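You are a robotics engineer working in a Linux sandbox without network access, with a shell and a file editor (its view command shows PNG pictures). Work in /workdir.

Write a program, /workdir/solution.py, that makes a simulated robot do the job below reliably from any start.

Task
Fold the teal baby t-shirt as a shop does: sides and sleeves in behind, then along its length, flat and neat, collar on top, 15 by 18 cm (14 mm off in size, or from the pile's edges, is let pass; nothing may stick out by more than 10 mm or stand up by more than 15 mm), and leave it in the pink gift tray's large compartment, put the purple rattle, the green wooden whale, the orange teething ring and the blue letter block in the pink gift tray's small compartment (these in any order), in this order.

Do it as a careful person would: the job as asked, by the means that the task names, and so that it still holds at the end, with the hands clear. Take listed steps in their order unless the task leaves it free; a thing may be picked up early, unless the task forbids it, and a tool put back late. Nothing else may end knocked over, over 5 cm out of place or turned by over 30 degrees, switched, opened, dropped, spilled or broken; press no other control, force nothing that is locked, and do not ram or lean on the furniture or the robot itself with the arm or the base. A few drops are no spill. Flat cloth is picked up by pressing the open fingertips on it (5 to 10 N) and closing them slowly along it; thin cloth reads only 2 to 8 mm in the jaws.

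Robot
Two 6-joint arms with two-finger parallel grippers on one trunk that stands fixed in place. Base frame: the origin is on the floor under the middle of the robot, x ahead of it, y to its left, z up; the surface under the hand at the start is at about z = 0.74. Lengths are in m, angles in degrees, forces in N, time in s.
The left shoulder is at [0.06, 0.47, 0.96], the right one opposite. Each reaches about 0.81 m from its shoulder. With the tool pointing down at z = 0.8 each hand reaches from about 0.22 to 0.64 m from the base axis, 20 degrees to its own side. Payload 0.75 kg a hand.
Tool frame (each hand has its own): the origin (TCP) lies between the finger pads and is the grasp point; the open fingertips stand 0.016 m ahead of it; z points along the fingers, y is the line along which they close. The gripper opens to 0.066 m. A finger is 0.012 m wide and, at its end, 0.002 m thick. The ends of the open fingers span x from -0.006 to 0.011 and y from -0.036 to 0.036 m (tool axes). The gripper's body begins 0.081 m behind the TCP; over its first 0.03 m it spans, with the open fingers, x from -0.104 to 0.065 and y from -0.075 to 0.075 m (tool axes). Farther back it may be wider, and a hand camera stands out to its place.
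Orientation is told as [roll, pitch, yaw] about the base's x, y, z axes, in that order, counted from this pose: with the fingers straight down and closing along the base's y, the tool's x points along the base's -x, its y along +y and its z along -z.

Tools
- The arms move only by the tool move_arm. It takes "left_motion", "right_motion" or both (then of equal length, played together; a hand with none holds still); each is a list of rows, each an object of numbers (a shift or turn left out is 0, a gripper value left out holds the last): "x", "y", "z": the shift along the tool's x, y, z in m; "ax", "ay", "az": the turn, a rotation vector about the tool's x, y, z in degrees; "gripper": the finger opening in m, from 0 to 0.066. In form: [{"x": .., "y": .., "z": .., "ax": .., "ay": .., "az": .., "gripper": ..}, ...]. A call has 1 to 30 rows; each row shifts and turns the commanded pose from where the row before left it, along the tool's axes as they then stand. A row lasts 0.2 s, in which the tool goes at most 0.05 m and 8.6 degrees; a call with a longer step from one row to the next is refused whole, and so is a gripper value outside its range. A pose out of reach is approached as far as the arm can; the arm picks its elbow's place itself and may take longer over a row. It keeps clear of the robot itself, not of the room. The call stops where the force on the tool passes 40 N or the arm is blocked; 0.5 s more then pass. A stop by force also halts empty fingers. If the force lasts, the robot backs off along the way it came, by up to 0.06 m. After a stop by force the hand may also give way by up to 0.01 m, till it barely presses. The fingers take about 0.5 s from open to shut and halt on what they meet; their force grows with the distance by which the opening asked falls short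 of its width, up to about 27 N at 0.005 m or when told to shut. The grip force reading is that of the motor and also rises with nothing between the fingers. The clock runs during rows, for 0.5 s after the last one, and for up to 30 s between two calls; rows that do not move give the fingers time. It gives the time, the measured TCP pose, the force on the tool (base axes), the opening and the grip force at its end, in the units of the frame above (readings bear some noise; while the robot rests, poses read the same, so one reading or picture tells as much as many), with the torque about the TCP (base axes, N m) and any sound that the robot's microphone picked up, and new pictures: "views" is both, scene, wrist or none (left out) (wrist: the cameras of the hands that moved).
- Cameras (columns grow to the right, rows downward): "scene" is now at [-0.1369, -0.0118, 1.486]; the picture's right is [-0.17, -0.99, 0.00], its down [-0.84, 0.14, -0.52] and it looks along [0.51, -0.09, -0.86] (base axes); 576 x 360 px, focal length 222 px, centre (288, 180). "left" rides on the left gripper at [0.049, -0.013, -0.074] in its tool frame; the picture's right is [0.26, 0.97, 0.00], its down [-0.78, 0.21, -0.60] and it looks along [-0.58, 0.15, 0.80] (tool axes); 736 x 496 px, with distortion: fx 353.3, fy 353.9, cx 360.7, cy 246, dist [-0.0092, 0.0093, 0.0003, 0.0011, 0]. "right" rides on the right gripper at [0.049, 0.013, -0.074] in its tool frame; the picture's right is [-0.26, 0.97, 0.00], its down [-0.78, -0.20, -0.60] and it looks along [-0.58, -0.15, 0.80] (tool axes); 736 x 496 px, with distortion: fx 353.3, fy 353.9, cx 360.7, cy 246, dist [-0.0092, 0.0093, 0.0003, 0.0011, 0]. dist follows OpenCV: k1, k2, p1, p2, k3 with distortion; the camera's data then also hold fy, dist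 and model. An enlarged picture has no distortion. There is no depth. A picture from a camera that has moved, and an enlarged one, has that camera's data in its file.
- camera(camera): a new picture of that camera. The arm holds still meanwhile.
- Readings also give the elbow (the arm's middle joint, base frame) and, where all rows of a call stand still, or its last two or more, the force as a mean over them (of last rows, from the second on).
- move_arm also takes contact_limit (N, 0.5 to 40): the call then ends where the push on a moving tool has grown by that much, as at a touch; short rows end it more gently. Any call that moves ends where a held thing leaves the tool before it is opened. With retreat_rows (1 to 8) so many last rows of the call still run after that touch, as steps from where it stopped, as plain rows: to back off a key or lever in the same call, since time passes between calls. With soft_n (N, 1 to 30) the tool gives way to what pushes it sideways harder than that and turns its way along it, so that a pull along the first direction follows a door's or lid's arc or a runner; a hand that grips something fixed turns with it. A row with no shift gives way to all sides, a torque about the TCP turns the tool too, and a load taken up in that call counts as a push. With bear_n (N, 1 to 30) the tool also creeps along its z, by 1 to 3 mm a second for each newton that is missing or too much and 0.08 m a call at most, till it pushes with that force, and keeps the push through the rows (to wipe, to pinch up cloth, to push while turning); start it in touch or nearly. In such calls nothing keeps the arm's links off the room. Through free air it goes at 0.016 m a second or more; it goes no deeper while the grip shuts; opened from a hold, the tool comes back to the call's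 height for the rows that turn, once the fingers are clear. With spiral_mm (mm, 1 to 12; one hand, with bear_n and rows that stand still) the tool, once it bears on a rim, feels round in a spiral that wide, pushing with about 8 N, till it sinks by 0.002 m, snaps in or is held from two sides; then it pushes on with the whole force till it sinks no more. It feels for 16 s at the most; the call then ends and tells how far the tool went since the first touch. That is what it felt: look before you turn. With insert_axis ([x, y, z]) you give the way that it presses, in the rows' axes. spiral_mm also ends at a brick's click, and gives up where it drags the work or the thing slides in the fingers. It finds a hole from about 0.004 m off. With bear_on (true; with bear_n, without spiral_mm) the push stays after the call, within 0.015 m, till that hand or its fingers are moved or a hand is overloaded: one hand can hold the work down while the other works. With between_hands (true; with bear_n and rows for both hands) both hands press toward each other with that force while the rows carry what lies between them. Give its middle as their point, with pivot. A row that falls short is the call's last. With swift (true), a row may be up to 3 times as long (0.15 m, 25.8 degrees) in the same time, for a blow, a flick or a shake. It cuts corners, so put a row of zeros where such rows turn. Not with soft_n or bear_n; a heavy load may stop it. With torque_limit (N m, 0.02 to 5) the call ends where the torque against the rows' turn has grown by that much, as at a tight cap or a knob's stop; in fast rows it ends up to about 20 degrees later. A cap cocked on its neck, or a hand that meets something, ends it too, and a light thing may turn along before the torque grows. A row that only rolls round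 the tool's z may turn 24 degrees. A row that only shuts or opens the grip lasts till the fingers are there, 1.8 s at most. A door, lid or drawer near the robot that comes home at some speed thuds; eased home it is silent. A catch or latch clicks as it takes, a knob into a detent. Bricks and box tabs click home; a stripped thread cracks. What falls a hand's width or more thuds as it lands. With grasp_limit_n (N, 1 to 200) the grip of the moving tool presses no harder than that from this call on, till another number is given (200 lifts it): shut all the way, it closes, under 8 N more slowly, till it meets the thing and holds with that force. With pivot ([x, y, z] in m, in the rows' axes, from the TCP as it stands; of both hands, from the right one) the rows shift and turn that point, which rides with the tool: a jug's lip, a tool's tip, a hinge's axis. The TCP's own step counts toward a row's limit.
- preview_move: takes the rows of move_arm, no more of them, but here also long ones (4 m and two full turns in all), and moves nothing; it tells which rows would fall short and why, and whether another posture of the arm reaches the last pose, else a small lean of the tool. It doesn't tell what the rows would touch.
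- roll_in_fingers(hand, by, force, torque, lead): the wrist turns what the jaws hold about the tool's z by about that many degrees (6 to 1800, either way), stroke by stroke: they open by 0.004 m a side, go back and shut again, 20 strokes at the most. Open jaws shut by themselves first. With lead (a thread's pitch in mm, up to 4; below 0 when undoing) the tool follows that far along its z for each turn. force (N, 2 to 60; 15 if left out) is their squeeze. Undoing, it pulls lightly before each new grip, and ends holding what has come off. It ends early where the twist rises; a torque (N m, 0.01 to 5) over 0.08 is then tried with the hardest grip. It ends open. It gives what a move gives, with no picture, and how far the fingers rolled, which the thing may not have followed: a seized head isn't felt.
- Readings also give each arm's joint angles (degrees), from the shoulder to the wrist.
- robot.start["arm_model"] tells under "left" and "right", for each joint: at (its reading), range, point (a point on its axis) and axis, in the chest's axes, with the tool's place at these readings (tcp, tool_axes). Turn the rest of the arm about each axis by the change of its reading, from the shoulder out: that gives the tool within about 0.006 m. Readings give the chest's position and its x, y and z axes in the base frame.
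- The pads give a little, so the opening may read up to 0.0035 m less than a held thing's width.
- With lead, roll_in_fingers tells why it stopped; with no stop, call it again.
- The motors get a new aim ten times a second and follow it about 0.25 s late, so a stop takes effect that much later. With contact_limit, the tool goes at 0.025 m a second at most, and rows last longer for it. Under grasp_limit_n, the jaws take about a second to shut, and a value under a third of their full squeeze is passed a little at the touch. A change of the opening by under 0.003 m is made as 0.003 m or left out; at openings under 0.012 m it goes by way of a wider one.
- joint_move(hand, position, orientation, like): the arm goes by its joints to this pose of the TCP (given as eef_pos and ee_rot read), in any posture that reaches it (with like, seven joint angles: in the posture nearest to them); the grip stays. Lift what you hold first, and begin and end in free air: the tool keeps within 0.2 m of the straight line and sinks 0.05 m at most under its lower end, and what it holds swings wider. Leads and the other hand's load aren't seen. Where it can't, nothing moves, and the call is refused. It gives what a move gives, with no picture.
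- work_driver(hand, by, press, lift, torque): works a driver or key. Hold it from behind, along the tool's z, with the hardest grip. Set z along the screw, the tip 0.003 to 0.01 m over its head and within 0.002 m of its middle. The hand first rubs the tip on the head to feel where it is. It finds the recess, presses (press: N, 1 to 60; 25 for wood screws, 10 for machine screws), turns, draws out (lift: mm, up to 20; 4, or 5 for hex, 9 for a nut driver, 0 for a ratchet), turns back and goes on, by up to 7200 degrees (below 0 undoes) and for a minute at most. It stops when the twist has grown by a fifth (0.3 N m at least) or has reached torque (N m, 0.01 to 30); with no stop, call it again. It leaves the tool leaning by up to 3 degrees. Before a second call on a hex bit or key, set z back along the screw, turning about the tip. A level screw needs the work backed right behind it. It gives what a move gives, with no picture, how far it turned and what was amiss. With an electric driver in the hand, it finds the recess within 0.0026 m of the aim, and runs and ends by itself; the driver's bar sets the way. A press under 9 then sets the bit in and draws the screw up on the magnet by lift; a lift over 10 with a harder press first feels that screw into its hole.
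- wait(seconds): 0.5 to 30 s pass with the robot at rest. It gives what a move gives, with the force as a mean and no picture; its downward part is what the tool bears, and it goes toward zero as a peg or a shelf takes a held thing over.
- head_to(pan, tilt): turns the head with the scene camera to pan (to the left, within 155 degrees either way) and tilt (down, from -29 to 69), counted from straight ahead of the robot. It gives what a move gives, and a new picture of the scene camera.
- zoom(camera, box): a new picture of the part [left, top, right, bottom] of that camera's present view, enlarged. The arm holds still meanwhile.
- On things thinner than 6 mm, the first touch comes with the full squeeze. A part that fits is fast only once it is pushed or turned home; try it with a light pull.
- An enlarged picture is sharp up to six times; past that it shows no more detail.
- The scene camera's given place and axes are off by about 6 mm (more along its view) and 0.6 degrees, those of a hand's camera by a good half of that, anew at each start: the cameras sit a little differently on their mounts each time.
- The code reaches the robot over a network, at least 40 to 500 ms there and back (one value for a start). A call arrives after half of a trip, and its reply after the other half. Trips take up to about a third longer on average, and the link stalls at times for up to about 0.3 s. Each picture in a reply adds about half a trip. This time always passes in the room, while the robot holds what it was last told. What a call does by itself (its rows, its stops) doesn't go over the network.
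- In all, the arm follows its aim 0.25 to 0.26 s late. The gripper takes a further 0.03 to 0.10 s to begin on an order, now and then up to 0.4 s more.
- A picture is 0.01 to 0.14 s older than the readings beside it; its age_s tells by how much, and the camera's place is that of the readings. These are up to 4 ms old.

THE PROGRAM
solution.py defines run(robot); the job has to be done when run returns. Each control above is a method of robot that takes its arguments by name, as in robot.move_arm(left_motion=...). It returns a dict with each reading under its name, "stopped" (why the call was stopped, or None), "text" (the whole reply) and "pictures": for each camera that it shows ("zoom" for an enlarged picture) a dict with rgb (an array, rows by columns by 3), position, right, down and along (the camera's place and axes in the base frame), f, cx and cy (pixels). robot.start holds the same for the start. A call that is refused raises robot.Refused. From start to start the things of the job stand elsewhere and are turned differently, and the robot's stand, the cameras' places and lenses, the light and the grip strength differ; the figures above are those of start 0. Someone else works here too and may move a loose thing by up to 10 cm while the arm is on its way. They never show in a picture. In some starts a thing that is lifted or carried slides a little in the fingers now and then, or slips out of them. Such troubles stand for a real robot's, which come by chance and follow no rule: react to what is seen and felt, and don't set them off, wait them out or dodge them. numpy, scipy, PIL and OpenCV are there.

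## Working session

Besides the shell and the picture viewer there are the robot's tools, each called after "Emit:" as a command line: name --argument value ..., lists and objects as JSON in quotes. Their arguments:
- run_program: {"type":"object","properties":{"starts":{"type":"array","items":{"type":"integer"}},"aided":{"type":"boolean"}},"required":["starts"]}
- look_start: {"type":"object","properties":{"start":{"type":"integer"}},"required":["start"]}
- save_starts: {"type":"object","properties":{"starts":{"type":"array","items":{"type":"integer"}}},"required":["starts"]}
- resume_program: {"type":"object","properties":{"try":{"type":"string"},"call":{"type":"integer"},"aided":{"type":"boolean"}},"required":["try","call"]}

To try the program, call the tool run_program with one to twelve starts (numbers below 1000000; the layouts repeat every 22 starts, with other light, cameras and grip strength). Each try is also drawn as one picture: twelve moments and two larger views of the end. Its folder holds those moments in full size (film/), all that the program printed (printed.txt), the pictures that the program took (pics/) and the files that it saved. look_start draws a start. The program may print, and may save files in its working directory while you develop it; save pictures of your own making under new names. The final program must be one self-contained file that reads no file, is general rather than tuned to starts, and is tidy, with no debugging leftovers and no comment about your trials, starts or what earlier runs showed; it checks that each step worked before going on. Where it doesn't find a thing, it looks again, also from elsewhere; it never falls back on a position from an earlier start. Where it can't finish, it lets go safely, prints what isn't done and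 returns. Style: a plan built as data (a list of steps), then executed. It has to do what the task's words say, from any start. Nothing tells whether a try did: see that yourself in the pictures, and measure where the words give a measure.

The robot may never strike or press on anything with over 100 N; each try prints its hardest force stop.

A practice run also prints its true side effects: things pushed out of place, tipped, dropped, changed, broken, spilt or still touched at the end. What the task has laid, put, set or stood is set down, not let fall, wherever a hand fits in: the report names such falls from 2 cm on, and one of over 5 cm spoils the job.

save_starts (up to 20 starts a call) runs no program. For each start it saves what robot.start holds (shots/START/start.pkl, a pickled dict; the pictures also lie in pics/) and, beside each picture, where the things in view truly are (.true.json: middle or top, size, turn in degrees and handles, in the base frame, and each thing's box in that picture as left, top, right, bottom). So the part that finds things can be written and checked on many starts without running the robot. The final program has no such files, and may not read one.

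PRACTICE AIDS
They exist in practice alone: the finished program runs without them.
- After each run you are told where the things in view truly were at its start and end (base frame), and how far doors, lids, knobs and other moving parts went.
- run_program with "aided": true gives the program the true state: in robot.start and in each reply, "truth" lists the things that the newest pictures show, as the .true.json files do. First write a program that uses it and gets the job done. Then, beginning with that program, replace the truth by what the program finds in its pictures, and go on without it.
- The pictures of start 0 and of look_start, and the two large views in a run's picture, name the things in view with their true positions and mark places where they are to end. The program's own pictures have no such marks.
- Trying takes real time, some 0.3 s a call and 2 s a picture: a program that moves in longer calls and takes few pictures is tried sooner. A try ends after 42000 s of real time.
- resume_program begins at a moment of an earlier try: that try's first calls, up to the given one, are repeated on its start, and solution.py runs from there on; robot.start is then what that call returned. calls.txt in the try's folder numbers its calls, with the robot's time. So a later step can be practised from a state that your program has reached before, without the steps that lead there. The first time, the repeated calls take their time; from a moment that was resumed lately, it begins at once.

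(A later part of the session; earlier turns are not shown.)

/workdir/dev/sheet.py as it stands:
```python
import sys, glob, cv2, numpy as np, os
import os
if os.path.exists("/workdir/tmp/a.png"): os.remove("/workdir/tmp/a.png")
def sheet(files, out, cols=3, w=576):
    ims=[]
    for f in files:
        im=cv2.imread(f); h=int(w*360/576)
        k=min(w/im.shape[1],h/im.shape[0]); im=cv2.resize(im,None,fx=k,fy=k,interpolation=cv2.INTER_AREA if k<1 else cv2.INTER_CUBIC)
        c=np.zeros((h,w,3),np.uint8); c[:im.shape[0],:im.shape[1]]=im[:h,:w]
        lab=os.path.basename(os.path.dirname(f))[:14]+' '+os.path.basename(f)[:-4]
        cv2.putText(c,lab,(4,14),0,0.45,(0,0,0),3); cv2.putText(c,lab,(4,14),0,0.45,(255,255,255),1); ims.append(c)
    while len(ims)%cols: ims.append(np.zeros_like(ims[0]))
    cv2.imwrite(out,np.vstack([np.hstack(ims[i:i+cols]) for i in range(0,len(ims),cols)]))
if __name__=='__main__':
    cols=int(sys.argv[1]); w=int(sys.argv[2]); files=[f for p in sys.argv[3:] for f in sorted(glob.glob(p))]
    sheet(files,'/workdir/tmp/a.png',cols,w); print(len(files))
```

```bash
cd /workdir; cat dev/job.py
```

```text
# ------------------------------------------------------------ the work plan

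HEAD_TILT = 52
ATTEMPTS = 4
PACK_LENGTH, PACK_WIDTH, TOLERANCE = 0.18, 0.15, 0.014

# Where the things are brought so that both hands reach them.
FOLD_STATION = {"left": Frame(0.31, -0.071, 22), "right": Frame(0.301, 0.076, -12)}
PACK_STATION = Frame(0.25, 0.105, -4)
TRAY_FOR_SHIRT = Frame(0.335, -0.145, 0)
TRAY_FOR_TOYS = Frame(0.33, 0.07, 0)
TRAY_LANE = -0.345


@dataclass
class Job:
    """What is known of the work so far."""
    rig: Rig
    attempt: int = 0                            # at the present step
    folds: dict = field(default_factory=dict)   # side: line of its fold
    toys: dict = field(default_factory=dict)    # toy: frame as last seen
    pack: Frame = None
    tray: Frame = None                          # as last seen
    home: Frame = None                          # where the tray belongs


# Places over the shirt from which the left hand's camera sees its outline: u, v, height, heading, tilt.
SURVEY = [(0.03, 0.19, 0.19, -40, 0), (0.03, 0.0, 0.13, 5, 0), (0.15, 0.09, 0.09, -30, 0),
          (0.21, 0.19, 0.11, -95, 0), (0.17, 0.0, 0.11, -50, 22)]


def survey(job):
    """Look at the flat shirt with all cameras, to learn how the arms and cameras truly stand."""
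    rig = job.rig
    rig.turn_head(0, HEAD_TILT)
    park(rig, HANDS, OPEN)
    shirt = find_shirt(rig, {})
    scene_views = [rig.look(shirt.at(0.17, 0), 0.65)]
    hand_views = {hand: [] for hand in HANDS}
    for hand in HANDS:
        for u, v, height, heading, tilt in SURVEY:
            tip = shirt.at(u, v * SIDE[hand], height)
            tip[0] = max(tip[0], 0.28)
            rig.go({hand: rig.arms[hand].leaned(tip, orient(heading * SIDE[hand], tilt))}, step=0.04, rest=1)
            hand_views[hand].append(rig.look_with(hand))
        park(rig, [hand])
    scene_views.append(rig.look(shirt.at(0.17, 0), 0.65))
    agreement = rig.calibrate(scene_views, hand_views, shirt)
    if min(agreement) < 0.5 or np.mean(agreement) < 0.85:
        raise Failure("the cameras do not agree on where the shirt lies")


# ---- the tray

def find_tray(job):
    for view in search(job.rig, job.tray.at(0.06, 0) if job.tray else vec(0.48, -0.3, TABLE), 0.7):
        tray, share = locate_tray(view)
        job.rig.keep(view, 'tray'); job.rig.note('tray', tray, round(share, 2), job.rig.thing('large compartment'))  #dbg
        if share > 0.5:
            break
    else:
        raise Failure("the tray is not to be seen")
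    job.tray = tray
    return tray


def drag_tray(job, goal, within=0.012, beyond=0.0):
    """Take the tray by its right wall and slide it to the goal; with beyond, round by that far beyond it."""
    rig, arm = job.rig, job.rig.arms["right"]

    def pose(at):
        return {"right": arm.level(at.at(0.04, -0.0935, 0.03), at.angle)}

    for _ in range(3):
        tray = find_tray(job)
        if tray.near(goal, within, 4):
            return
        lower(rig, pose(tray), [0.055, 0.032], 0.03)
        rig.go(pose(tray), step=0.01)
        rig.jaws(["right"], [0.015, 0.0, 0.0], grasp_limit_n=15)
        if 0.001 < rig.opening("right") < 0.008:
            way = [Frame(*goal.at(beyond, v)[:2], goal.angle) for v in (goal.local(tray.origin)[1], 0)] if beyond else []
            rig.go(*[pose(a.toward(b, k)) for a, b in zip([tray, *way], [*way, goal]) for k in (1 / 3, 2 / 3, 1)],
                   step=0.016, spin=3)
            rig.settle(["right"], 0.003, (1, 1, 0), 1)
            job.tray = goal
        rig.jaws(["right"], [0.024, 0.024], grasp_limit_n=200)
        withdraw(rig, ["right"])
    if not find_tray(job).near(goal, 2 * within, 8):
        raise Failure("the tray does not get to its place")


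def make_room(job):
    """Move the tray and the toys out of the space that the folding needs."""
    tray = find_tray(job)
    job.home = job.home or tray
    if tray.carry(TRAY_OUTLINE)[:, 1].max() > TRAY_LANE + 0.105:
        drag_tray(job, Frame(np.clip(tray.origin[0], 0.36, 0.5), TRAY_LANE, 0))
    pack = PACK_STATION.carry(rectangle(0, PACK_LENGTH, 0.11))
    clear_toys(job, [pack, *[station.carry(SHIRT) for station in FOLD_STATION.values()]], 0.012)


def bring_tray_for_toys(job):
    clear_toys(job, [TRAY_FOR_TOYS.carry(TRAY_OUTLINE)], 0.025)
    drag_tray(job, TRAY_FOR_TOYS)
#dbg{
    rig, tray = job.rig, job.tray
    for u, v in ((0.02, 0.0), (-0.005, 0.015), (-0.03, -0.01)):
        rig.go({'left': rig.arms['left'].leaned(tray.at(u, v, 0.2), orient(tray.angle, -20))}, step=0.04, rest=1, opening=OPEN); rig.snap_hand('top', 'left')
    rig.snap('side', tray.at(0, 0), 0.35); rig.shirt_truth(tray)
    park(rig, ['left'])
    with open('frames.pkl', 'ab') as f: pickle.dump(('top', *tray.origin[:2], tray.angle), f)
#dbg}


def return_tray(job):
    drag_tray(job, job.home, 0.015)


# ---- the shirt

FOLD_AT = vec(0.03, 0.24)           # where along the shirt a side fold is measured: by the hem, by the sleeve
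HALF_WIDTH = vec(0.066, 0.073)      # to aim at there; the folds give a little when the pack is lifted, most at the hem
BEND = vec(0.014, 0.021)            # cloth that the fold's bend takes up there

# The way of the hem to the shoulders: u, height, share of the skew. Its top sets where the fold falls.
HEM_WAY = [(0.15, 0.15, 0), (0.21, 0.141, 0), (0.27, 0.105, -0.4), (0.31, 0.06, -0.8), (0.332, 0.026, -1)]


def bring_shirt(job, goal, spots):
    for within in (0.012, 0.018, 0.025):
        shirt = find_shirt(job.rig, job.folds)
        if shirt.near(goal, within, 4):
            return shirt
        slide(job.rig, shirt, goal, spots)
    raise Failure("the shirt does not slide to its place")


def fold_side(job, hand):
    """Fold a side with its sleeve onto the back: this hand takes the cuff, the other one the seam by the hem."""
    rig, side, other = job.rig, SIDE[hand], OTHER[hand]
    if job.folds:
        beside_flap = 2 * np.polyval(job.folds[-side], 0.07) - 0.139
        shirt = bring_shirt(job, FOLD_STATION[hand], {other: (0.07, -side * beside_flap, 0.004, 90 * side),
                                                      hand: (0.25, 0.1 * side, 0.004, -45 * side)})
        shirt, line = measure_fold(rig, shirt, job.folds, -side)
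        job.folds[-side] = job.folds[-side] if line is None else line
        wanted = HALF_WIDTH + np.clip(HALF_WIDTH - np.polyval(job.folds[-side], FOLD_AT), -0.003, 0.003)
    else:
        shirt = bring_shirt(job, FOLD_STATION[hand], {h: (0.19, 0.09 * SIDE[h], 0.004, -45 * SIDE[h]) for h in HANDS})
        wanted = HALF_WIDTH
    depth = 0.016 + 0.003 * job.attempt
    grasps, creases = {}, {}
    for h, (u, v), skew in ((other, (0.018, 0.1356), 0), (hand, (0.229, 0.197), 32)):
        out = unit(shirt.angle + side * (90 + skew))
        point = shirt.at(u, side * v, 0.002) - out * depth
        axes = rolled(orient(shirt.angle + side * skew), out, 8)
        grasps[h] = point, out, rig.arms[h].leaned(point + 0.01 * out, axes, shirt.angle)[1]
        creases[h] = shirt.local(point)

    def ends(high, short=(0, 0)):
        (hem_u, hem_v), (cuff_u, cuff_v) = creases[other], creases[hand]
        across, high = 2 * wanted + BEND + short, high + (0.006 if job.folds else 0)
        seam = shirt.at(hem_u, side * across[0] - hem_v, 0.018 + high)
        cuff = shirt.at(cuff_u, side * across[1] - cuff_v, 0.013 + high)
        return {other: (seam, rolled(rig.arms[other].level(seam, shirt.angle)[1], side * shirt.v, -25)),
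                hand: rig.arms[hand].level(cuff, shirt.angle - 32 * side, 42)}

    pinch(rig, grasps, depth + 0.007, 6)
    carry_over(rig, ends(0.016, (0.012, 0.018)), {other: 0.93, hand: 0.83 if job.folds else 0.78})
    shirt, line = measure_fold(rig, shirt, job.folds, side)
    rig.note('wanted', wanted, 'miss', [np.round([m @ shirt.u * 1000, m @ shirt.v * side * 1000]) for m in [pose[0] - rig.where(h)[0] for h, pose in ends(0).items()]])  #dbg
    rig.go(ends(0.016), step=0.008)
    rig.settle(HANDS, 0.003, (1, 1, 0), 1)
    rig.go(ends(0), step=0.008)
    rig.jaws(HANDS, [0.012, 0.016, 0.016])
    withdraw(rig, HANDS)
    shirt, line = measure_fold(rig, shirt, job.folds, side)
    rig.shirt_truth(shirt)  #dbg
    if line is None or np.polyval(line, FOLD_AT).max() > 0.1:
        raise Failure("the side has not stayed folded")
    job.folds[side] = line


def find_pack(job):
    view = job.rig.look(job.pack.at(0.09, 0), 0.45)
    job.pack, length, width = measure_pack(view, job.pack, TABLE + 0.008)
    job.rig.keep(view, 'pack'); job.rig.note('pack', job.pack, 'len %.3f wid %.3f' % (length, width)); job.rig.shirt_truth(job.pack)  #dbg
    return length, width


def facing(rig, frame, u, v, height, skew=0.0, roll=0.0, level=False):
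    """Poses of both hands side by side at u, closing along u. With a skew they close toward the near corners."""
    poses = {}
    for hand in HANDS:
        heading = frame.angle - (90 + skew) * SIDE[hand]
        axes = rolled(orient(heading, 30), unit(heading - 90 * SIDE[hand]), roll)
        poses[hand] = rig.arms[hand].leaned(frame.at(u, v + 0.045 * SIDE[hand], height), axes,
                                            heading if level else frame.angle)
    return poses


def pinch_near_end(job, frame, v, depth, height, stances):
    """Pinch up the near end of the cloth with both hands, in the first (skew, roll) that keeps them off the robot."""
    rig, depth = job.rig, depth + 0.003 * job.attempt
    for skew, roll in stances:
        if all(rig.arms[hand].has_room(pose, 0.003 * job.attempt)
               for hand, pose in facing(rig, frame, depth / 2 - 0.005, v, height, skew, roll).items()):
            break
    pinch(rig, {hand: (tip, -unit(frame.angle - skew * SIDE[hand]), axes)
                for hand, (tip, axes) in facing(rig, frame, depth, v, height, skew, roll).items()}, depth + 0.008, 7)
    rig.note('skew', skew, roll)  #dbg
    return skew


def fold_length(job):
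    """Take the hem at both sides and lay it on the shoulders."""
    rig, shirt = job.rig, find_shirt(job.rig, job.folds)
    hem, shoulders = np.polyval(job.folds[1] - job.folds[-1], [0.01, 0.33]) / 2
    skew = pinch_near_end(job, shirt, hem, 0.022, 0.005, [(0, 8), (8, 8), (16, 8), (24, 8)])
    rig.go(facing(rig, shirt, 0.025, hem, 0.09, skew), step=0.012)
    view = rig.look(shirt.at(0.17, 0), 0.6)
    points = view.points(cloth_edge(view, count=400), CLOTH)
    shirt, share = fit_outline(points[shirt.local(points)[:, 0] > 0.13], folded_outline(job.folds), shirt, 0.006)
    rig.keep(view, 'lifted'); rig.note('lifted', shirt, share)  #dbg
    rig.go(*[facing(rig, shirt, u, shoulders - 0.002, height, skew * share) for u, height, share in HEM_WAY], step=0.014)
    check_hold(rig, HANDS)
    rig.settle(HANDS, 0.003, (1, 1, 0), 1)
    rig.snap('laid', shirt.at(0.27, 0), 0.4); rig.shirt_truth(shirt)  #dbg
    rig.jaws(HANDS, [0.014, 0.03, 0.03])
    rig.go({hand: rig.arms[hand].leaned(tip + vec(0, 0.015 * SIDE[hand], 0.07), axes)
            for hand in HANDS for tip, axes in [rig.arms[hand].aim]}, step=0.02)
    park(rig, HANDS)
    job.pack = Frame(*shirt.at(0.175, 0)[:2], shirt.angle)
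    length, width = find_pack(job)
    if length > PACK_LENGTH + 0.045:
        raise Failure("the hem has not stayed on the shoulders")


def bring_pack(job):
    for _ in range(3):
        find_pack(job)
        if job.pack.near(PACK_STATION, 0.012, 6):
            return
        slide(job.rig, job.pack, PACK_STATION, {"left": (0.08, 0.012, 0.012, -45)})
        job.pack = PACK_STATION
    raise Failure("the folded shirt does not slide to its place")


# The way of the pack's open end up from the table, and down into the tray: u, height.
WAY_UP = [(0.15, 0.05), (0.125, 0.11), (0.12, 0.17), (0.135, 0.235)]
WAY_DOWN = [(0.088, 0.155), (0.06, 0.132), (0.02, 0.108), (-0.02, 0.075), (-0.048, 0.045), (-0.058, 0.026)]


def lay_in(job):
    """Lift the pack by its open end, set its fold down in the tray and lay it over, with the collar on top."""
    rig = job.rig
    drag_tray(job, TRAY_FOR_SHIRT)
    length, _ = find_pack(job)
    pack, tray, depth = job.pack, job.tray, P['depth'] + 0.003 * job.attempt
    pinch(rig, {hand: (tip, pack.u, axes) for hand, (tip, axes)
                in facing(rig, pack, length + 0.002 - depth, 0, 0.007, 0, -P['roll'], True).items()}, depth + 0.003, 7)
    rig.snap('pinched', pack.at(0.1, 0), 0.4); rig.shirt_truth(pack)  #dbg
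    rig.go(*[facing(rig, pack, u, 0, height, level=True) for u, height in WAY_UP[:2]], step=0.012)
    rig.snap('half', pack.at(0.1, 0, 0.05), 0.45); rig.shirt_truth(pack); rig.snap_hand('half', 'left')  #dbg
    rig.go(*[facing(rig, pack, u, 0, height, level=True) for u, height in WAY_UP[2:]], step=0.014)
    rig.snap('hang', pack.at(0.13, 0, 0.12), 0.45); rig.shirt_truth(pack)  #dbg
    check_hold(rig, HANDS)
    rig.go(facing(rig, tray, 0.085, 0, WAY_UP[-1][1], level=True), step=0.018)
    rig.settle(HANDS, 0.003, (1, 1, 0), 1)
    rig.snap('rim', tray.at(0.08, 0, 0.1), 0.45); rig.shirt_truth(tray)  #dbg
    rig.go(*[facing(rig, tray, u, 0, height, level=True) for u, height in WAY_DOWN[:3]], step=0.012)
    rig.snap('lean', tray.at(0.04, 0, 0.05), 0.45); rig.shirt_truth(tray)  #dbg
    rig.go(*[facing(rig, tray, u, 0, height, level=True) for u, height in WAY_DOWN[3:]], step=0.012)
    rig.settle(HANDS, 0.003, (1, 1, 0), 1)
    rig.snap('in', tray.at(0, 0), 0.4); rig.shirt_truth(tray)  #dbg
    u, height = WAY_DOWN[-1]
    rig.jaws(HANDS, [0.014, 0.03, 0.03])
    rig.untrim(HANDS)
    rig.go(*[facing(rig, tray, u - back, 0, up, level=True) for back, up in ((0.006, 0.06), (0.006, 0.13))], step=0.012)
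    park(rig, HANDS)
#dbg{
    tray = find_tray(job)
    rig.snap('done', tray.at(0, 0), 0.35); rig.shirt_truth(tray)
#dbg}


# ---- the toys

OVERHANG = 0.19     # up to this x the robot's front overhangs the table


def footprint(toy, frame):
    return hull(frame.carry(toy.shapes[0])[:, :2])


def find_toy(job, toy):
    """Look for a toy with the scene camera, and with the left hand's where the robot hides the table."""
    rig = job.rig
    last = job.toys[toy].origin if toy in job.toys else vec(0.45, 0.35, TABLE)
    for view in search(rig, last, 0.8):
        frame, _ = locate(view, toy)
        if frame:
            view = rig.look(frame.origin, 0.3)
            closer, share = locate(view, toy)
            rig.keep(view, toy.name.split()[-1]); rig.note(toy.name, closer, round(share, 2), rig.thing(toy.name))  #dbg
            job.toys[toy] = closer or frame
            return job.toys[toy]
    for y in (0.5, 0.36, 0.22, 0.08):
        rig.go({"left": (vec(0.27, y, TABLE + 0.13), orient(0, -25))}, opening=OPEN, step=0.04, rest=1)
        frame, _ = locate(rig.look_with("left"), toy)
        if frame:
            job.toys[toy] = frame
            return frame
    raise Failure(f"the {toy.name} is not to be seen")


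def jaw_opening(toy):
    return min(OPEN, toy.width + 0.024)


def grip_pose(toy, frame, axes, opening, floor=0.0):
    """The pose in which the fingers flank the toy's middle and stay off the ground."""
    middle = toy.shapes[0][:, 2].mean()
    height = max(toy.grip, 0.002 + abs(axes[2, 1]) * opening / 2 + abs(axes[2, 0]) * 0.008)
    return frame.at(0, 0, floor + middle) + axes[:, 2] * (middle - height) / -axes[2, 2], axes


def choose_grip(job, toy, frame):
    """The most upright pose in reach for gripping the toy, with its fingers clear of the things around."""
    arm, opening = job.rig.arms["left"], jaw_opening(toy)
    others = [footprint(other, seen) for other, seen in job.toys.items() if other is not toy]
    others.append(footprint(TRAY, job.tray))
    azimuth, options = bearing(frame.origin - arm.shoulder), []
    for heading, skew, lean in product(frame.angle + np.arange(0, 360, toy.period),
                                       (0, -20, 20) if toy.period > 45 else (0,), range(0, 49, 3)):
        twist = abs(wrap(heading - azimuth))
        for toward in {azimuth, 180, heading + skew, heading + skew + 180} if twist < 115 else ():
            axes = turn(np.radians(lean) * unit(toward - 90)) @ orient(heading + skew)
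            pose = grip_pose(toy, frame, axes, opening)
            fingers = [(pose[0] + side * (opening / 2 + 0.004) * axes[:, 1])[:2] for side in (1, -1)]
            crowding = max(max(inside(fingers, other).max() + 0.012, 0) for other in others)
            options.append((max(lean, 3 * lean - 66) + abs(skew) + 90 * abs(axes[2, 1]) + 3000 * crowding + twist / 15,
                            pose))
    for _, pose in sorted(options, key=lambda option: option[0]):
        if arm.reaches(pose) and arm.has_room(pose) and job.rig.can_reach("left", pose):
            return pose
    raise Failure(f"the {toy.name} is out of reach")


def pick(job, toy):
    """Grip a toy and lift it a little. Returns the tool's pitch along the toy."""
    rig, arm = job.rig, job.rig.arms["left"]
    pose = choose_grip(job, toy, job.toys[toy])
    for _ in range(4):
        tip, axes = pose
        hover = tip + 0.03 * UP - 0.045 * axes[:, 2]
        if arm.has_room((hover + 0.025 * axes[:, 0], axes)):
            hover = hover + 0.025 * axes[:, 0]
        hover[0] = max(hover[0], OVERHANG + 0.03)
        rig.go({"left": arm.leaned(hover + 0.04 * UP, axes)}, {"left": arm.leaned(hover, axes)},
               opening=OPEN, step=0.04, rest=1)
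        view = rig.look_with("left")
        frame, share = locate(view, toy)
        rig.keep(view, 'hover'); rig.note('hover', frame, round(share, 2))  #dbg
        if frame is None:
            raise Failure(f"the {toy.name} is no longer where it was")
        job.toys[toy], pose = frame, choose_grip(job, toy, frame)
        if share > 0.6 and np.linalg.norm(pose[0] - tip) < 0.015:
            break
    tip, axes = pose
    rig.note('grip lean', rig.lean(axes), 'roll %.0f' % np.degrees(axes[2, 1]))  #dbg
    rig.go({"left": (tip - 0.04 * axes[:, 2], axes)}, opening=jaw_opening(toy), step=0.02)
    rig.settle(["left"], 0.002, (1, 1, 0), 1)
    rig.go({"left": pose}, step=0.008)
    rig.settle(["left"], 0.003, tries=1)
    rig.jaws(["left"], [toy.width + 0.006, 0.0, 0.0], grasp_limit_n=20)
    rig.untrim(["left"])
    tip = tip + vec(max(OVERHANG + 0.01 - footprint(toy, frame)[:, 0].min(), 0), 0, 0)
    rig.go(*[{"left": arm.leaned(tip + height * UP, axes)} for height in (0.004, 0.03)], step=0.015)
    rig.snap_hand('held', 'left')  #dbg
    if abs(rig.opening("left") - toy.width) > 0.01:
        raise Failure(f"the hand has missed the {toy.name}")
    return np.degrees(np.arcsin(-axes[2, 0]))


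def set_down(job, toy, frame, pitch, floor=0.0, by_way_of=()):
    """Carry the gripped toy over the points to the frame, and let go of it on the ground."""
    rig, arm = job.rig, job.rig.arms["left"]
    axes = arm.leaned(frame.at(0, 0, floor + toy.grip), orient(frame.angle, pitch))[1]
    tip, axes = grip_pose(toy, frame, axes, toy.width, floor)
    high = tip[2] + 0.066
    way = [(rig.arms["left"].aim[0], rig.arms["left"].aim[1]), *[(point, axes) for point in by_way_of], (tip, axes)]
    rig.go(*[{"left": arm.leaned(vec(*point[:2], high + 0.008), turned)} for point, turned in way], step=0.025)
    rig.settle(["left"], 0.002, (1, 1, 0), 2)
    rig.snap('over', tip, 0.3)  #dbg
    if abs(rig.opening("left") - toy.width) > 0.01:
        raise Failure(f"the {toy.name} has slipped from the hand")
    for height in (0.03, 0.012, 0.0):
        rig.go({"left": (tip + height * UP, axes)}, step=0.01)
        miss = rig.where("left")[0] - arm.aim[0]
        if miss[2] > 0.014:
            raise Failure(f"the {toy.name} has met something on its way down")
        arm.trim = np.clip(arm.trim - miss * (0.6, 0.6, 0), -0.012, 0.012)
    rig.settle(["left"], 0.002, (0, 0, 1), 1)
    rig.snap_hand('down', 'left')  #dbg
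    rig.jaws(["left"], [min(OPEN, rig.opening("left") + 0.012)] * 2, grasp_limit_n=200)
    rig.go({"left": (tip - 0.03 * axes[:, 2], axes)}, {"left": arm.leaned(tip - 0.03 * axes[:, 2] + 0.06 * UP, axes)},
           step=0.015)
    rig.untrim(["left"])
    job.toys[toy] = frame


def free_spot(job, toy):
    """The nearest place left of the work space that is well clear of the other toys."""
    spots = [vec(x, y, TABLE) for x in np.arange(0.33, 0.54, 0.02) for y in np.arange(0.33, 0.52, 0.02)]

    def cost(spot):
        room = min(-inside(spot[:2], footprint(other, seen))[0] for other, seen in job.toys.items() if other is not toy)
        return np.linalg.norm(spot - job.toys[toy].origin) - 20 * min(room, 0.07)

    return Frame(*min(spots, key=cost)[:2], 0)


def clear_toys(job, outlines, margin):
    """Set those toys aside that lie within the margin of any of the outlines."""
    for toy in TOYS:
        find_toy(job, toy)
    for toy in TOYS:
        if any(inside(footprint(toy, job.toys[toy]), outline[:, :2]).max() > -margin for outline in outlines):
            pitch = pick(job, toy)
            set_down(job, toy, free_spot(job, toy), pitch)
    park(job.rig, ["left"])


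def is_stowed(job, toy):
    """Whether the scene camera shows the toy down in the small compartment."""
    view = job.rig.look(job.tray.at(0.166, 0), 0.3)
    job.rig.keep(view, 'stowed'); job.rig.note(job.rig.thing(toy.name))  #dbg
    pixels = blob(view, toy)
    return pixels is not None and inside(job.tray.local(view.points(pixels.mean(0), TABLE + 0.02)), SMALL)[0] > 0


def stow(job, toy):
    """Put a toy in its place in the small compartment."""
    rig, tray = job.rig, find_tray(job)
    if not is_stowed(job, toy):
        find_toy(job, toy)
        pitch = pick(job, toy)
        if not -20 < pitch < 35:
            set_down(job, toy, free_spot(job, toy), pitch)
            pitch = pick(job, toy)
        set_down(job, toy, Frame(*tray.at(*toy.place)[:2], tray.angle), np.clip(pitch, 0, 15), FLOOR,
                 [tray.at(toy.place[0], 0.16)])
        park(rig, ["left"])
        if not is_stowed(job, toy):
            raise Failure(f"the {toy.name} is not in the small compartment")


# ---- running it

def let_go(rig):
    """Lower what the hands hold until it rests, open them and take them away."""
    low = [hand for hand in HANDS if rig.where(hand)[0][2] < 0.95 or abs(rig.where(hand)[0][1]) < 0.4]
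    holding = [hand for hand in low if rig.reply[hand + "_grasp_force"] > 5 and rig.opening(hand) > 0.0002]
    if holding:
        drop = min(rig.where(hand)[0][2] for hand in holding) - TABLE - 0.008
        rig.go(rig.shifted(holding, -max(drop, 0) * UP), step=0.01, contact_limit=12, may_stop=True)
    for hand in low:
        rig.jaws([hand], [min(OPEN, rig.opening(hand) + 0.016)] * 2, grasp_limit_n=200, may_stop=True)
    if low:
        withdraw(rig, low)


def make_plan():
    """The steps in their order: what each is for, the function that does and checks it, and its arguments."""
    return [
        ("survey the flat shirt", survey),
        ("make room for the folding", make_room),
        ("fold the left side and sleeve in", fold_side, "left"),
        ("fold the right side and sleeve in", fold_side, "right"),
        ("fold the shirt along its length", fold_length),
        ("bring the folded shirt near", bring_pack),
        ("lay the shirt in the large compartment", lay_in),
        ("bring the tray to the toys", bring_tray_for_toys),
        *[(f"put the {toy.name} in the small compartment", stow, toy) for toy in TOYS],
        ("put the tray back", return_tray),
    ]


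def carry_out(job, purpose, action, *arguments):
    """Do a step, afresh where it fails. Returns whether it is done."""
    for job.attempt in range(ATTEMPTS):
        job.rig.note('STEP', purpose, job.attempt); save_job(job, purpose)  #dbg
        try:
            action(job, *arguments)
            return True
        except (Failure, job.rig.robot.Refused) as trouble:
            print(f"Trying to {purpose}: {trouble}")
            job.rig.note('FAILED', trouble)  #dbg
            try:
                let_go(job.rig)
            except (Failure, job.rig.robot.Refused) as trouble:
                print(f"Taking the hands away: {trouble}")
    return False


def run(robot):
    job, plan = Job(Rig(robot)), make_plan()
    job, plan = dev_setup(robot)  #dbg
    for number, step in enumerate(plan):
        if not carry_out(job, *step):
            print("Not done:", "; ".join(purpose for purpose, *_ in plan[number:]))
            return
    print("Done.")
#dbg{
def save_job(job, purpose):
    rig = job.rig
    F = lambda f: f and (*f.origin[:2], f.angle)
    state = dict(purpose=purpose, reply={k: v for k, v in rig.reply.items() if k not in ('pictures', 'truth')}, arms={h: dict(a.__dict__) for h, a in rig.arms.items()}, scene_errors=rig.scene_errors,
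                 folds=job.folds, toys={t.name: F(f) for t, f in job.toys.items()}, frames={k: F(getattr(job, k)) for k in ('pack', 'tray', 'home')}, calls=CALLS[0])
    with open('job.pkl', 'ab') as f: pickle.dump(state, f)
    rig.note('CALL', CALLS[0])
CALLS = [0]
class Counting:
    def __init__(self, robot): self.__dict__['robot'] = robot
    def __getattr__(self, name):
        v = getattr(self.robot, name)
        if name in ('start', 'Refused'): return v
        def call(**kw):
            CALLS[0] += 1
            return v(**kw)
        return call
def load_job(robot, folder, calls):
    with open('/workdir/runs/%s/job.pkl' % folder, 'rb') as f:
        while True:
            st = pickle.load(f)
            if st['calls'] == calls: break
    rig = Rig.__new__(Rig); rig.robot = Counting(robot); rig.reply = st['reply']; rig.scene_errors = st['scene_errors']; CALLS[0] = calls
    rig.arms = {}
    for h, d in st['arms'].items(): rig.arms[h] = Arm.__new__(Arm); rig.arms[h].__dict__.update(d)
    rig.t0 = time.time(); rig.count = 0; rig.truth = None
    rig.turn_head(0, HEAD_TILT)
    job = Job(rig, 0, st['folds'], {t: Frame(*st['toys'][t.name]) for t in TOYS if t.name in st['toys']}, *[f and Frame(*f) for f in st['frames'].values()])
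    return job, st['purpose']
#dbg}
```

```bash
cd /workdir; cat dev/things.py; diff dev/job_032.py dev/job.py
```

```text
# ------------------------------------------------------- the tray and toys

def prism(outline, top, bottom=0.0):
    return np.array([(u, v, z) for u, v in outline for z in (bottom, top)])


def rectangle(near, far, half_width):
    return np.array([(near, -half_width), (far, -half_width), (far, half_width), (near, half_width)])


def balls(centres, radius):
    """Points on balls that rest on the ground."""
    sphere = [np.cos(rise) * unit(around) + np.sin(rise) * UP
              for around in range(0, 360, 30) for rise in np.radians([-60, -30, 0, 30, 60])]
    return np.concatenate([vec(u, v, radius) + radius * np.array(sphere) for u, v in centres])


@dataclass(eq=False)
class Thing:
    """A rigid thing. Its frame has the origin under the place to grip and u along its length."""
    name: str
    hues: tuple         # OpenCV hue: middle and half range
    saturation: tuple   # the least, for its colour and for pale parts
    shapes: list        # its corner points, for each way that it can lie
    period: float       # it can be gripped again after this turn
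    width: float = 0    # between the jaws
    grip: float = 0     # height of the fingertips
    place: tuple = ()   # in the tray's frame


RIM, FLOOR = 0.05, 0.004
TRAY_OUTLINE = rectangle(-0.11, 0.226, 0.095)       # the origin is the middle of the large compartment
LARGE, SMALL = rectangle(-0.107, 0.107, 0.092), rectangle(0.109, 0.223, 0.092)
WHALE = np.array([(0.023, 0.004), (0.018, 0.012), (0.009, 0.016), (-0.022, 0.016), (-0.032, 0.008), (-0.04, -0.013),
                  (-0.03, -0.016), (0.003, -0.016), (0.015, -0.012), (0.022, -0.005)])
TRAY = Thing("pink gift tray", (174, 12), (62, 62), [prism(TRAY_OUTLINE, RIM + FLOOR, FLOOR)], 180)
TOYS = [
    Thing("purple rattle", (139, 14), (80, 80), [balls([(-0.033, 0), (0.033, 0)], 0.0168)], 180, 0.015, 0.005,
          (0.166, -0.06)),
    Thing("green wooden whale", (61, 12), (105, 105), [prism(WHALE, 0.02), prism(WHALE * (1, -1), 0.02)], 180, 0.032, 0.005,
          (0.166, -0.014)),
    Thing("orange teething ring", (12, 4), (150, 150), [balls([0.018 * unit(a)[:2] for a in range(0, 360, 30)], 0.008)], 15,
          0.052, 0.003, (0.143, 0.044)),
    Thing("blue letter block", (109, 8), (80, 30), [prism(rectangle(-0.018, 0.018, 0.018), 0.036)], 90, 0.036, 0.012,
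          (0.197, 0.046)),
]


def inside(points, polygon):
    """How far 2D points lie inside a polygon; negative outside."""
    contour = np.asarray(polygon, np.float32)
    return np.array([cv2.pointPolygonTest(contour, (float(u), float(v)), True) for u, v in np.atleast_2d(points)])


def colour_mask(view, thing):
    """Pixels of the thing's colour, with the paler ones of its hue right beside them."""
    hue, saturation, value = cv2.split(cv2.cvtColor(cv2.GaussianBlur(view.rgb, (0, 0), 0.7), cv2.COLOR_RGB2HSV))
    hued = abs(wrap(hue - float(thing.hues[0]), 180)) <= thing.hues[1]
    strong = (hued & (saturation > thing.saturation[0]) & (value > 55)).astype(np.uint8)
    return strong | (cv2.dilate(strong, box(9)) & hued & (saturation > thing.saturation[1]) & (value > 90))


def blob(view, thing):
    """The pixels of the largest patch of the thing's colour on the table, and of the patches close to it."""
    mask = cv2.morphologyEx(cv2.morphologyEx(colour_mask(view, thing), cv2.MORPH_CLOSE, box(3)), cv2.MORPH_OPEN, box(3))
    count, labels, stats, centres = cv2.connectedComponentsWithStats(mask)
    if count < 2:
        return None
    points = view.points(centres[1:], TABLE + 0.015)
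    areas = stats[1:, 4] * ((points - view.place) @ view.axes[:, 2] / view.focal[0]) ** 2
    areas *= (points[:, 1] > -0.56) & (np.hypot(points[:, 0], points[:, 1]) < 1.05) & (stats[1:, 4] > 12)
    if areas.max() < 0.0002:
        return None
    close = np.linalg.norm(points - points[areas.argmax()], axis=1) < np.ptp(thing.shapes[0][:, 0])
    return np.argwhere(np.isin(labels, 1 + np.flatnonzero(close & (areas > 0.05 * areas.max()))))[:, ::-1]


def hull(points):
    return points[cv2.convexHull(points.astype(np.float32), returnPoints=False)[:, 0]].astype(float)


def perimeter(polygon):
    return np.cumsum([0, *np.linalg.norm(np.roll(polygon, -1, 0) - polygon, axis=1)])


def unhidden(view, pixels):
    """Those of the pixels that border neither on the robot nor on the picture's edge."""
    hsv = cv2.cvtColor(cv2.GaussianBlur(view.rgb, (0, 0), 1.2), cv2.COLOR_RGB2HSV)
    robot = cv2.morphologyEx(((hsv[..., 2] < 85) & (hsv[..., 1] < 75)).astype(np.uint8), cv2.MORPH_OPEN, box(7))
    robot[[0, -1]], robot[:, [0, -1]] = 1, 1
    col, row = np.round(pixels).astype(int).T
    return pixels[cv2.dilate(robot, box(9))[row, col] == 0]


def locate(view, thing, floor=0.0):
    """The thing's frame and the share of its silhouette that the picture confirms, or (None, 0)."""
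    pixels = blob(view, thing)
    if pixels is None:
        return None, 0
    seen = hull(pixels)
    marks = perimeter(seen)
    outline = unhidden(view, np.column_stack(
        [np.interp(np.linspace(0, marks[-1], 60, False), marks, [*side, side[0]]) for side in seen.T]))
    if len(outline) < 12:
        return None, 0
    middle = view.points(pixels.mean(0), TABLE + floor + thing.shapes[0][:, 2].mean())[0]
    scale = 0.002 * view.focal[0] / ((middle - view.place) @ view.axes[:, 2])

    def silhouette(state, shape):
        return hull(view.pixels(Frame(*state).carry(shape) + floor * UP))

    def fit(shape, angle):
        guess = vec(*(middle - shape[:, 0].mean() * unit(angle))[:2], angle)
        return least_squares(lambda state: outline_distance(outline, silhouette(state, shape)) / scale, guess,
                             x_scale=[0.01, 0.01, 10], loss="soft_l1", max_nfev=15)

    turns = np.arange(0, 360 if len(thing.shapes) > 1 else thing.period, 45)
    best, shape = min(((fit(shape, angle), shape) for shape in thing.shapes for angle in turns),
                      key=lambda pair: pair[0].cost)
    whole = min(1, marks[-1] / perimeter(silhouette(best.x, shape))[-1])
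    return Frame(*best.x[:2], wrap(best.x[2])), whole * np.sum(abs(best.fun) < 2) / 60


def locate_tray(view):
    """As locate, with the divider telling the tray's ends apart."""
    tray, share = locate(view, TRAY)
    if tray is None:
        return None, 0
    pink = colour_mask(view, TRAY)

    def divider(frame):
        pixels = view.pixels([frame.at(0.108, v, 0.04) for v in np.linspace(-0.06, 0.06, 13)])
        col, row = np.clip(np.round(pixels), 0, vec(*pink.shape[::-1]) - 1).astype(int).T
        return pink[row, col].mean()

    turned = Frame(*tray.at(2 * TRAY_OUTLINE[:, 0].mean(), 0)[:2], wrap(tray.angle + 180))
    return max(tray, turned, key=divider), share
11c11,12
< PACK_STATION = Frame(0.264, 0.0, -2)
---
> PACK_STATION = Frame(0.25, 0.105, -4)
> TRAY_FOR_SHIRT = Frame(0.335, -0.145, 0)
128c129
< HEM_WAY = [(0.15, 0.163, 0), (0.21, 0.157, 0), (0.275, 0.12, -0.4), (0.322, 0.067, -0.8), (0.344, 0.026, -1)]
---
> HEM_WAY = [(0.15, 0.15, 0), (0.21, 0.141, 0), (0.27, 0.105, -0.4), (0.31, 0.06, -0.8), (0.332, 0.026, -1)]
193c194
< def facing(rig, frame, u, v, height, skew=0.0, roll=0.0):
---
> def facing(rig, frame, u, v, height, skew=0.0, roll=0.0, level=False):
199c200,201
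<         poses[hand] = rig.arms[hand].leaned(frame.at(u, v + 0.045 * SIDE[hand], height), axes, frame.angle)
---
>         poses[hand] = rig.arms[hand].leaned(frame.at(u, v + 0.045 * SIDE[hand], height), axes,
>                                             heading if level else frame.angle)
226c228
<     rig.go(*[facing(rig, shirt, u, shoulders - 0.003, height, skew * share) for u, height, share in HEM_WAY], step=0.014)
---
>     rig.go(*[facing(rig, shirt, u, shoulders - 0.002, height, skew * share) for u, height, share in HEM_WAY], step=0.014)
250,252c252,254
< # The way of the pack's folded end over the rim and down into the tray: u, height, skew.
< OVER_RIM = [(-0.13, 0.115, 0), (-0.06, 0.115, -4), (-0.015, 0.1, -8), (0.022, 0.074, -12)]
< DOWN_IN = [(0.048, 0.048, -15), (0.066, 0.031, -15)]
---
> # The way of the pack's open end up from the table, and down into the tray: u, height.
> WAY_UP = [(0.15, 0.05), (0.125, 0.11), (0.12, 0.17), (0.135, 0.235)]
> WAY_DOWN = [(0.088, 0.155), (0.06, 0.132), (0.02, 0.108), (-0.02, 0.075), (-0.048, 0.045), (-0.058, 0.026)]
256c258
<     """Roll the pack over the tray's near wall by its folded end, so that it lies in the tray with the collar on top."""
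---
>     """Lift the pack by its open end, set its fold down in the tray and lay it over, with the collar on top."""
257a260
>     drag_tray(job, TRAY_FOR_SHIRT)
259,264c262,269
<     drag_tray(job, Frame(*job.pack.at(length + 0.112, 0)[:2], job.pack.angle), 0.008, 0.025)
<     find_pack(job)
<     pack, tray = job.pack, job.tray
<     skew = pinch_near_end(job, pack, 0, 0.024, 0.008, [(0, 5), (0, 2), (0, -1), (8, 0), (16, 0)])
<     rig.go(facing(rig, pack, 0.02, 0, 0.05, skew), facing(rig, pack, 0.07, 0, 0.11),
<            *[facing(rig, tray, u, 0, height, skew) for u, height, skew in OVER_RIM], step=0.012)
---
>     pack, tray, depth = job.pack, job.tray, P['depth'] + 0.003 * job.attempt
>     pinch(rig, {hand: (tip, pack.u, axes) for hand, (tip, axes)
>                 in facing(rig, pack, length + 0.002 - depth, 0, 0.007, 0, -P['roll'], True).items()}, depth + 0.003, 7)
>     rig.snap('pinched', pack.at(0.1, 0), 0.4); rig.shirt_truth(pack)  #dbg
>     rig.go(*[facing(rig, pack, u, 0, height, level=True) for u, height in WAY_UP[:2]], step=0.012)
>     rig.snap('half', pack.at(0.1, 0, 0.05), 0.45); rig.shirt_truth(pack); rig.snap_hand('half', 'left')  #dbg
>     rig.go(*[facing(rig, pack, u, 0, height, level=True) for u, height in WAY_UP[2:]], step=0.014)
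>     rig.snap('hang', pack.at(0.13, 0, 0.12), 0.45); rig.shirt_truth(pack)  #dbg
266,269c271,276
<     view = rig.look(tray.at(0.02, 0), 0.6)
<     seen, share = locate_tray(view)
<     rig.keep(view, 'rim'); rig.note('rim', tray, seen, share); rig.shirt_truth(tray)  #dbg
<     rig.go(*[facing(rig, tray, u, 0, height, skew) for u, height, skew in DOWN_IN], step=0.012)
---
>     rig.go(facing(rig, tray, 0.085, 0, WAY_UP[-1][1], level=True), step=0.018)
>     rig.settle(HANDS, 0.003, (1, 1, 0), 1)
>     rig.snap('rim', tray.at(0.08, 0, 0.1), 0.45); rig.shirt_truth(tray)  #dbg
>     rig.go(*[facing(rig, tray, u, 0, height, level=True) for u, height in WAY_DOWN[:3]], step=0.012)
>     rig.snap('lean', tray.at(0.04, 0, 0.05), 0.45); rig.shirt_truth(tray)  #dbg
>     rig.go(*[facing(rig, tray, u, 0, height, level=True) for u, height in WAY_DOWN[3:]], step=0.012)
272,274c279,280
<     u, height, skew = DOWN_IN[-1]
<     rig.play({hand: [(*facing(rig, tray, u + 0.15 * opening, 0, height + 0.2 * opening, skew)[hand], opening)
<                      for opening in (0.014, 0.024, 0.032, 0.032)] for hand in HANDS})
---
>     u, height = WAY_DOWN[-1]
>     rig.jaws(HANDS, [0.014, 0.03, 0.03])
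276c282
<     rig.go(facing(rig, tray, u + 0.005, 0, 0.08, skew), facing(rig, tray, u - 0.01, 0, 0.13, skew), step=0.012)
---
>     rig.go(*[facing(rig, tray, u - back, 0, up, level=True) for back, up in ((0.006, 0.06), (0.006, 0.13))], step=0.012)
285a292,294
> OVERHANG = 0.19     # up to this x the robot's front overhangs the table
> 
> 
328,344c337,350
<     for heading in frame.angle + np.arange(0, 360, toy.period):
<         if abs(wrap(heading - azimuth)) > 115:
<             continue
<         for skew, lean in product((0, -20, 20) if toy.period > 45 else (0,), range(0, 49, 3)):
<             if options and lean + abs(skew) > min(cost for cost, _ in options):
<                 continue
<             for toward in {azimuth, 180, heading + skew, heading + skew + 180}:
<                 axes = turn(np.radians(lean) * unit(toward - 90)) @ orient(heading + skew)
<                 pose = grip_pose(toy, frame, axes, opening)
<                 if arm.reaches(pose) and arm.has_room(pose):
<                     fingers = [(pose[0] + side * (opening / 2 + 0.004) * axes[:, 1])[:2] for side in (1, -1)]
<                     crowding = max(max(inside(fingers, other).max() + 0.012, 0) for other in others)
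<                     options.append((max(lean, 3 * lean - 66) + abs(skew) + 90 * abs(axes[2, 1]) + 3000 * crowding
<                                     + abs(wrap(heading - azimuth)) / 15, pose))
<     if not options:
<         raise Failure(f"the {toy.name} is out of reach")
<     return min(options, key=lambda option: option[0])[1]
---
>     for heading, skew, lean in product(frame.angle + np.arange(0, 360, toy.period),
>                                        (0, -20, 20) if toy.period > 45 else (0,), range(0, 49, 3)):
>         twist = abs(wrap(heading - azimuth))
>         for toward in {azimuth, 180, heading + skew, heading + skew + 180} if twist < 115 else ():
>             axes = turn(np.radians(lean) * unit(toward - 90)) @ orient(heading + skew)
>             pose = grip_pose(toy, frame, axes, opening)
>             fingers = [(pose[0] + side * (opening / 2 + 0.004) * axes[:, 1])[:2] for side in (1, -1)]
>             crowding = max(max(inside(fingers, other).max() + 0.012, 0) for other in others)
>             options.append((max(lean, 3 * lean - 66) + abs(skew) + 90 * abs(axes[2, 1]) + 3000 * crowding + twist / 15,
>                             pose))
>     for _, pose in sorted(options, key=lambda option: option[0]):
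>         if arm.reaches(pose) and arm.has_room(pose) and job.rig.can_reach("left", pose):
>             return pose
>     raise Failure(f"the {toy.name} is out of reach")
353,356c359,364
<         hover = tip + 0.03 * UP - 0.045 * axes[:, 2], axes
<         stepped_back = hover[0] + 0.025 * axes[:, 0], axes
<         hover = arm.leaned(*(stepped_back if arm.has_room(stepped_back) else hover))
<         rig.go({"left": arm.leaned(hover[0] + 0.04 * UP, axes)}, {"left": hover}, opening=OPEN, step=0.04, rest=1)
---
>         hover = tip + 0.03 * UP - 0.045 * axes[:, 2]
>         if arm.has_room((hover + 0.025 * axes[:, 0], axes)):
>             hover = hover + 0.025 * axes[:, 0]
>         hover[0] = max(hover[0], OVERHANG + 0.03)
>         rig.go({"left": arm.leaned(hover + 0.04 * UP, axes)}, {"left": arm.leaned(hover, axes)},
>                opening=OPEN, step=0.04, rest=1)
373c381,382
<     rig.go({"left": arm.leaned(tip + 0.03 * UP, axes)}, step=0.015)
---
>     tip = tip + vec(max(OVERHANG + 0.01 - footprint(toy, frame)[:, 0].min(), 0), 0, 0)
>     rig.go(*[{"left": arm.leaned(tip + height * UP, axes)} for height in (0.004, 0.03)], step=0.015)
```

```bash
cd /workdir; ls runs | tail -30; ls runs/032_start20 | head -80; cat dev/show.sh dev/sk.py dev/lg.sh; python3 dev/sk.py 031 032
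```

```text
022_start39
023_start39
024_start39
025_start27
025_start34
026_start39
027_start27
027_start34
028_start27
028_start34
029_start27
030_start2
030_start7
031_start12
031_start16
031_start3
031_start7
032_start1
032_start12
032_start20
032_start9
033_start12
034_start1
034_start12
034_start16
034_start20
034_start3
034_start5
034_start7
034_start9
calls.txt
d001_shirt.jpg
d002_tray.jpg
d003_tray.jpg
d004_tray.jpg
d005_tray.jpg
d006_rattle.jpg
d007_whale.jpg
d008_ring.jpg
d009_block.jpg
d010_shirt.jpg
d011_shirt.jpg
d012_press_r.jpg
d013_press_l.jpg
d014_shut_r.jpg
d015_shut_l.jpg
d016_fold.jpg
d017_fold.jpg
d018_shirt.jpg
d019_shirt.jpg
d020_fold.jpg
d021_press_l.jpg
d022_press_r.jpg
d023_shut_l.jpg
d024_shut_r.jpg
d025_fold.jpg
d026_fold.jpg
d027_shirt.jpg
d028_press_l.jpg
d029_press_r.jpg
d030_shut_l.jpg
d031_shut_r.jpg
d032_lifted.jpg
d033_laid.jpg
d034_pack.jpg
d035_pack.jpg
d036_pack.jpg
d037_pack.jpg
d038_tray.jpg
d039_tray.jpg
d040_pack.jpg
d041_press_l.jpg
d042_press_r.jpg
d043_shut_l.jpg
d044_shut_r.jpg
d045_rim.jpg
d046_in.jpg
d047_tray.jpg
d048_done.jpg
d049_rattle.jpg
d050_whale.jpg
d051_ring.jpg
d052_block.jpg
d053_tray.jpg
d054_tray.jpg
d055_top_l.jpg
d056_top_l.jpg
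d057_top_l.jpg
d058_side.jpg
d059_tray.jpg
d060_stowed.jpg
d061_rattle.jpg
d062_hover.jpg
d063_held_l.jpg
d064_over.jpg
d065_down_l.jpg
d066_stowed.jpg
d067_tray.jpg
d068_stowed.jpg
d069_whale.jpg
d070_hover.jpg
d071_held_l.jpg
d072_over.jpg
d073_down_l.jpg
d074_stowed.jpg
d075_tray.jpg
d076_stowed.jpg
d077_ring.jpg
d078_hover.jpg
d079_held_l.jpg
#!/bin/bash
# usage: show.sh RUN tag... ; a row of pictures for each start of the run (tag:n takes the n-th of that tag, -1 the last)
cd /workdir; r=$1; shift; files=""
for d in runs/${r}_start*; do for t in "$@"; do n=${t#*:}; [ "$n" = "$t" ] && n=-1
f=$(python3 -c "import glob;g=sorted(glob.glob('$d/d???_${t%%:*}.jpg'));print(g[$n] if len(g)>max($n,-1-($n)) else 'tmp/none.jpg')"); files="$files $f"; done; done
[ -f tmp/none.jpg ] || python3 -c "import cv2,numpy as np;cv2.imwrite('tmp/none.jpg',np.zeros((36,57,3),np.uint8))"
python3 dev/sheet.py ${COLS:-4} ${W:-480} $files
import re,sys,glob,numpy as np
for run in sys.argv[1:]:
  for d in sorted(glob.glob('runs/%s_start*'%run)):
    try: L=open(d+'/log.txt').read().split('\n')
    except: continue
    step='';rows=[];st=''
    for l in L:
        if l.startswith('# STEP'): step=l[7:]
        if l.startswith('# skew') and step.startswith('lay'): st=l[7:]
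        if l.startswith('# truth'):
            n=[int(x) for x in re.findall(r'-?\d+',l.split('corners')[1])]
            rows.append((step,np.array(n[:8]).reshape(4,2),np.array(n[8:20]).reshape(4,3),np.array(n[20:22])))
    def f(r):
        s,c,o,n=r; return 'R%4d L%4d sep%3d du%4d neck%4d off%4d'%(o[0,1],o[1,1],o[1,1]-o[0,1],o[1,0]-o[0,0],n[1],n[1]-(o[0,1]+o[1,1])/2)
    a=[r for r in rows if r[0].startswith('fold the right')]; b=[r for r in rows if r[0].startswith('lay')]
    if not b: continue
    print(d[5:].ljust(12), f(a[-1]) if a else '', '|', f(b[0]), '|', st.ljust(5), f(b[-1]))
#!/bin/bash
# usage: lg.sh RUN FROM
for d in /workdir/runs/$1_start*; do echo == $(basename $d); sed -n "/STEP $2/,\$p" $d/log.txt | grep '^#' | grep -v '# tray' | sed 's/array//g; s/Frame//; s/^# //; s/truth //; s/  */ /g; s/\[ /[/g' | cut -c1-${3:-150}; done
031_start12  R -24 L  -7 sep 17 du -10 neck  -7 off   8 | R   3 L  26 sep 23 du  13 neck  -3 off -17 | 0 5   R -15 L  55 sep 70 du  11 neck  12 off  -8
031_start16  R -16 L  14 sep 30 du -10 neck  -7 off  -6 | R -10 L  25 sep 35 du  22 neck   4 off  -3 | 8 0   R -21 L  35 sep 56 du -14 neck   8 off   1
031_start3   R -14 L  10 sep 24 du -13 neck  -9 off  -7 | R -13 L  24 sep 37 du  17 neck   1 off  -4 | 0 -1  R -32 L  42 sep 74 du -12 neck  -2 off  -7
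031_start7   R  -6 L  10 sep 16 du  -7 neck  -5 off  -7 | R -12 L  25 sep 37 du  11 neck   2 off  -4 | 8 0   R -17 L  46 sep 63 du   2 neck   7 off  -7
032_start1   R  -8 L  16 sep 24 du -10 neck  -6 off -10 | R  -8 L  19 sep 27 du  13 neck   1 off  -4 | 16 0  R -35 L  26 sep 61 du -13 neck   1 off   5
032_start12  R  -6 L  15 sep 21 du -14 neck  -7 off -11 | R  -4 L  19 sep 23 du  24 neck   4 off  -3 | 0 2   R -38 L  28 sep 66 du -23 neck  12 off  17
032_start20  R -13 L   3 sep 16 du  -5 neck -10 off  -5 | R -26 L  10 sep 36 du   8 neck   4 off  12 | 16 0  R -41 L  29 sep 70 du -15 neck  20 off  26
032_start9   R -10 L  18 sep 28 du  -8 neck  -5 off  -9 | R -17 L  24 sep 41 du   8 neck   0 off  -3 | 8 0   R -26 L  36 sep 62 du   1 neck   7 off   2
```

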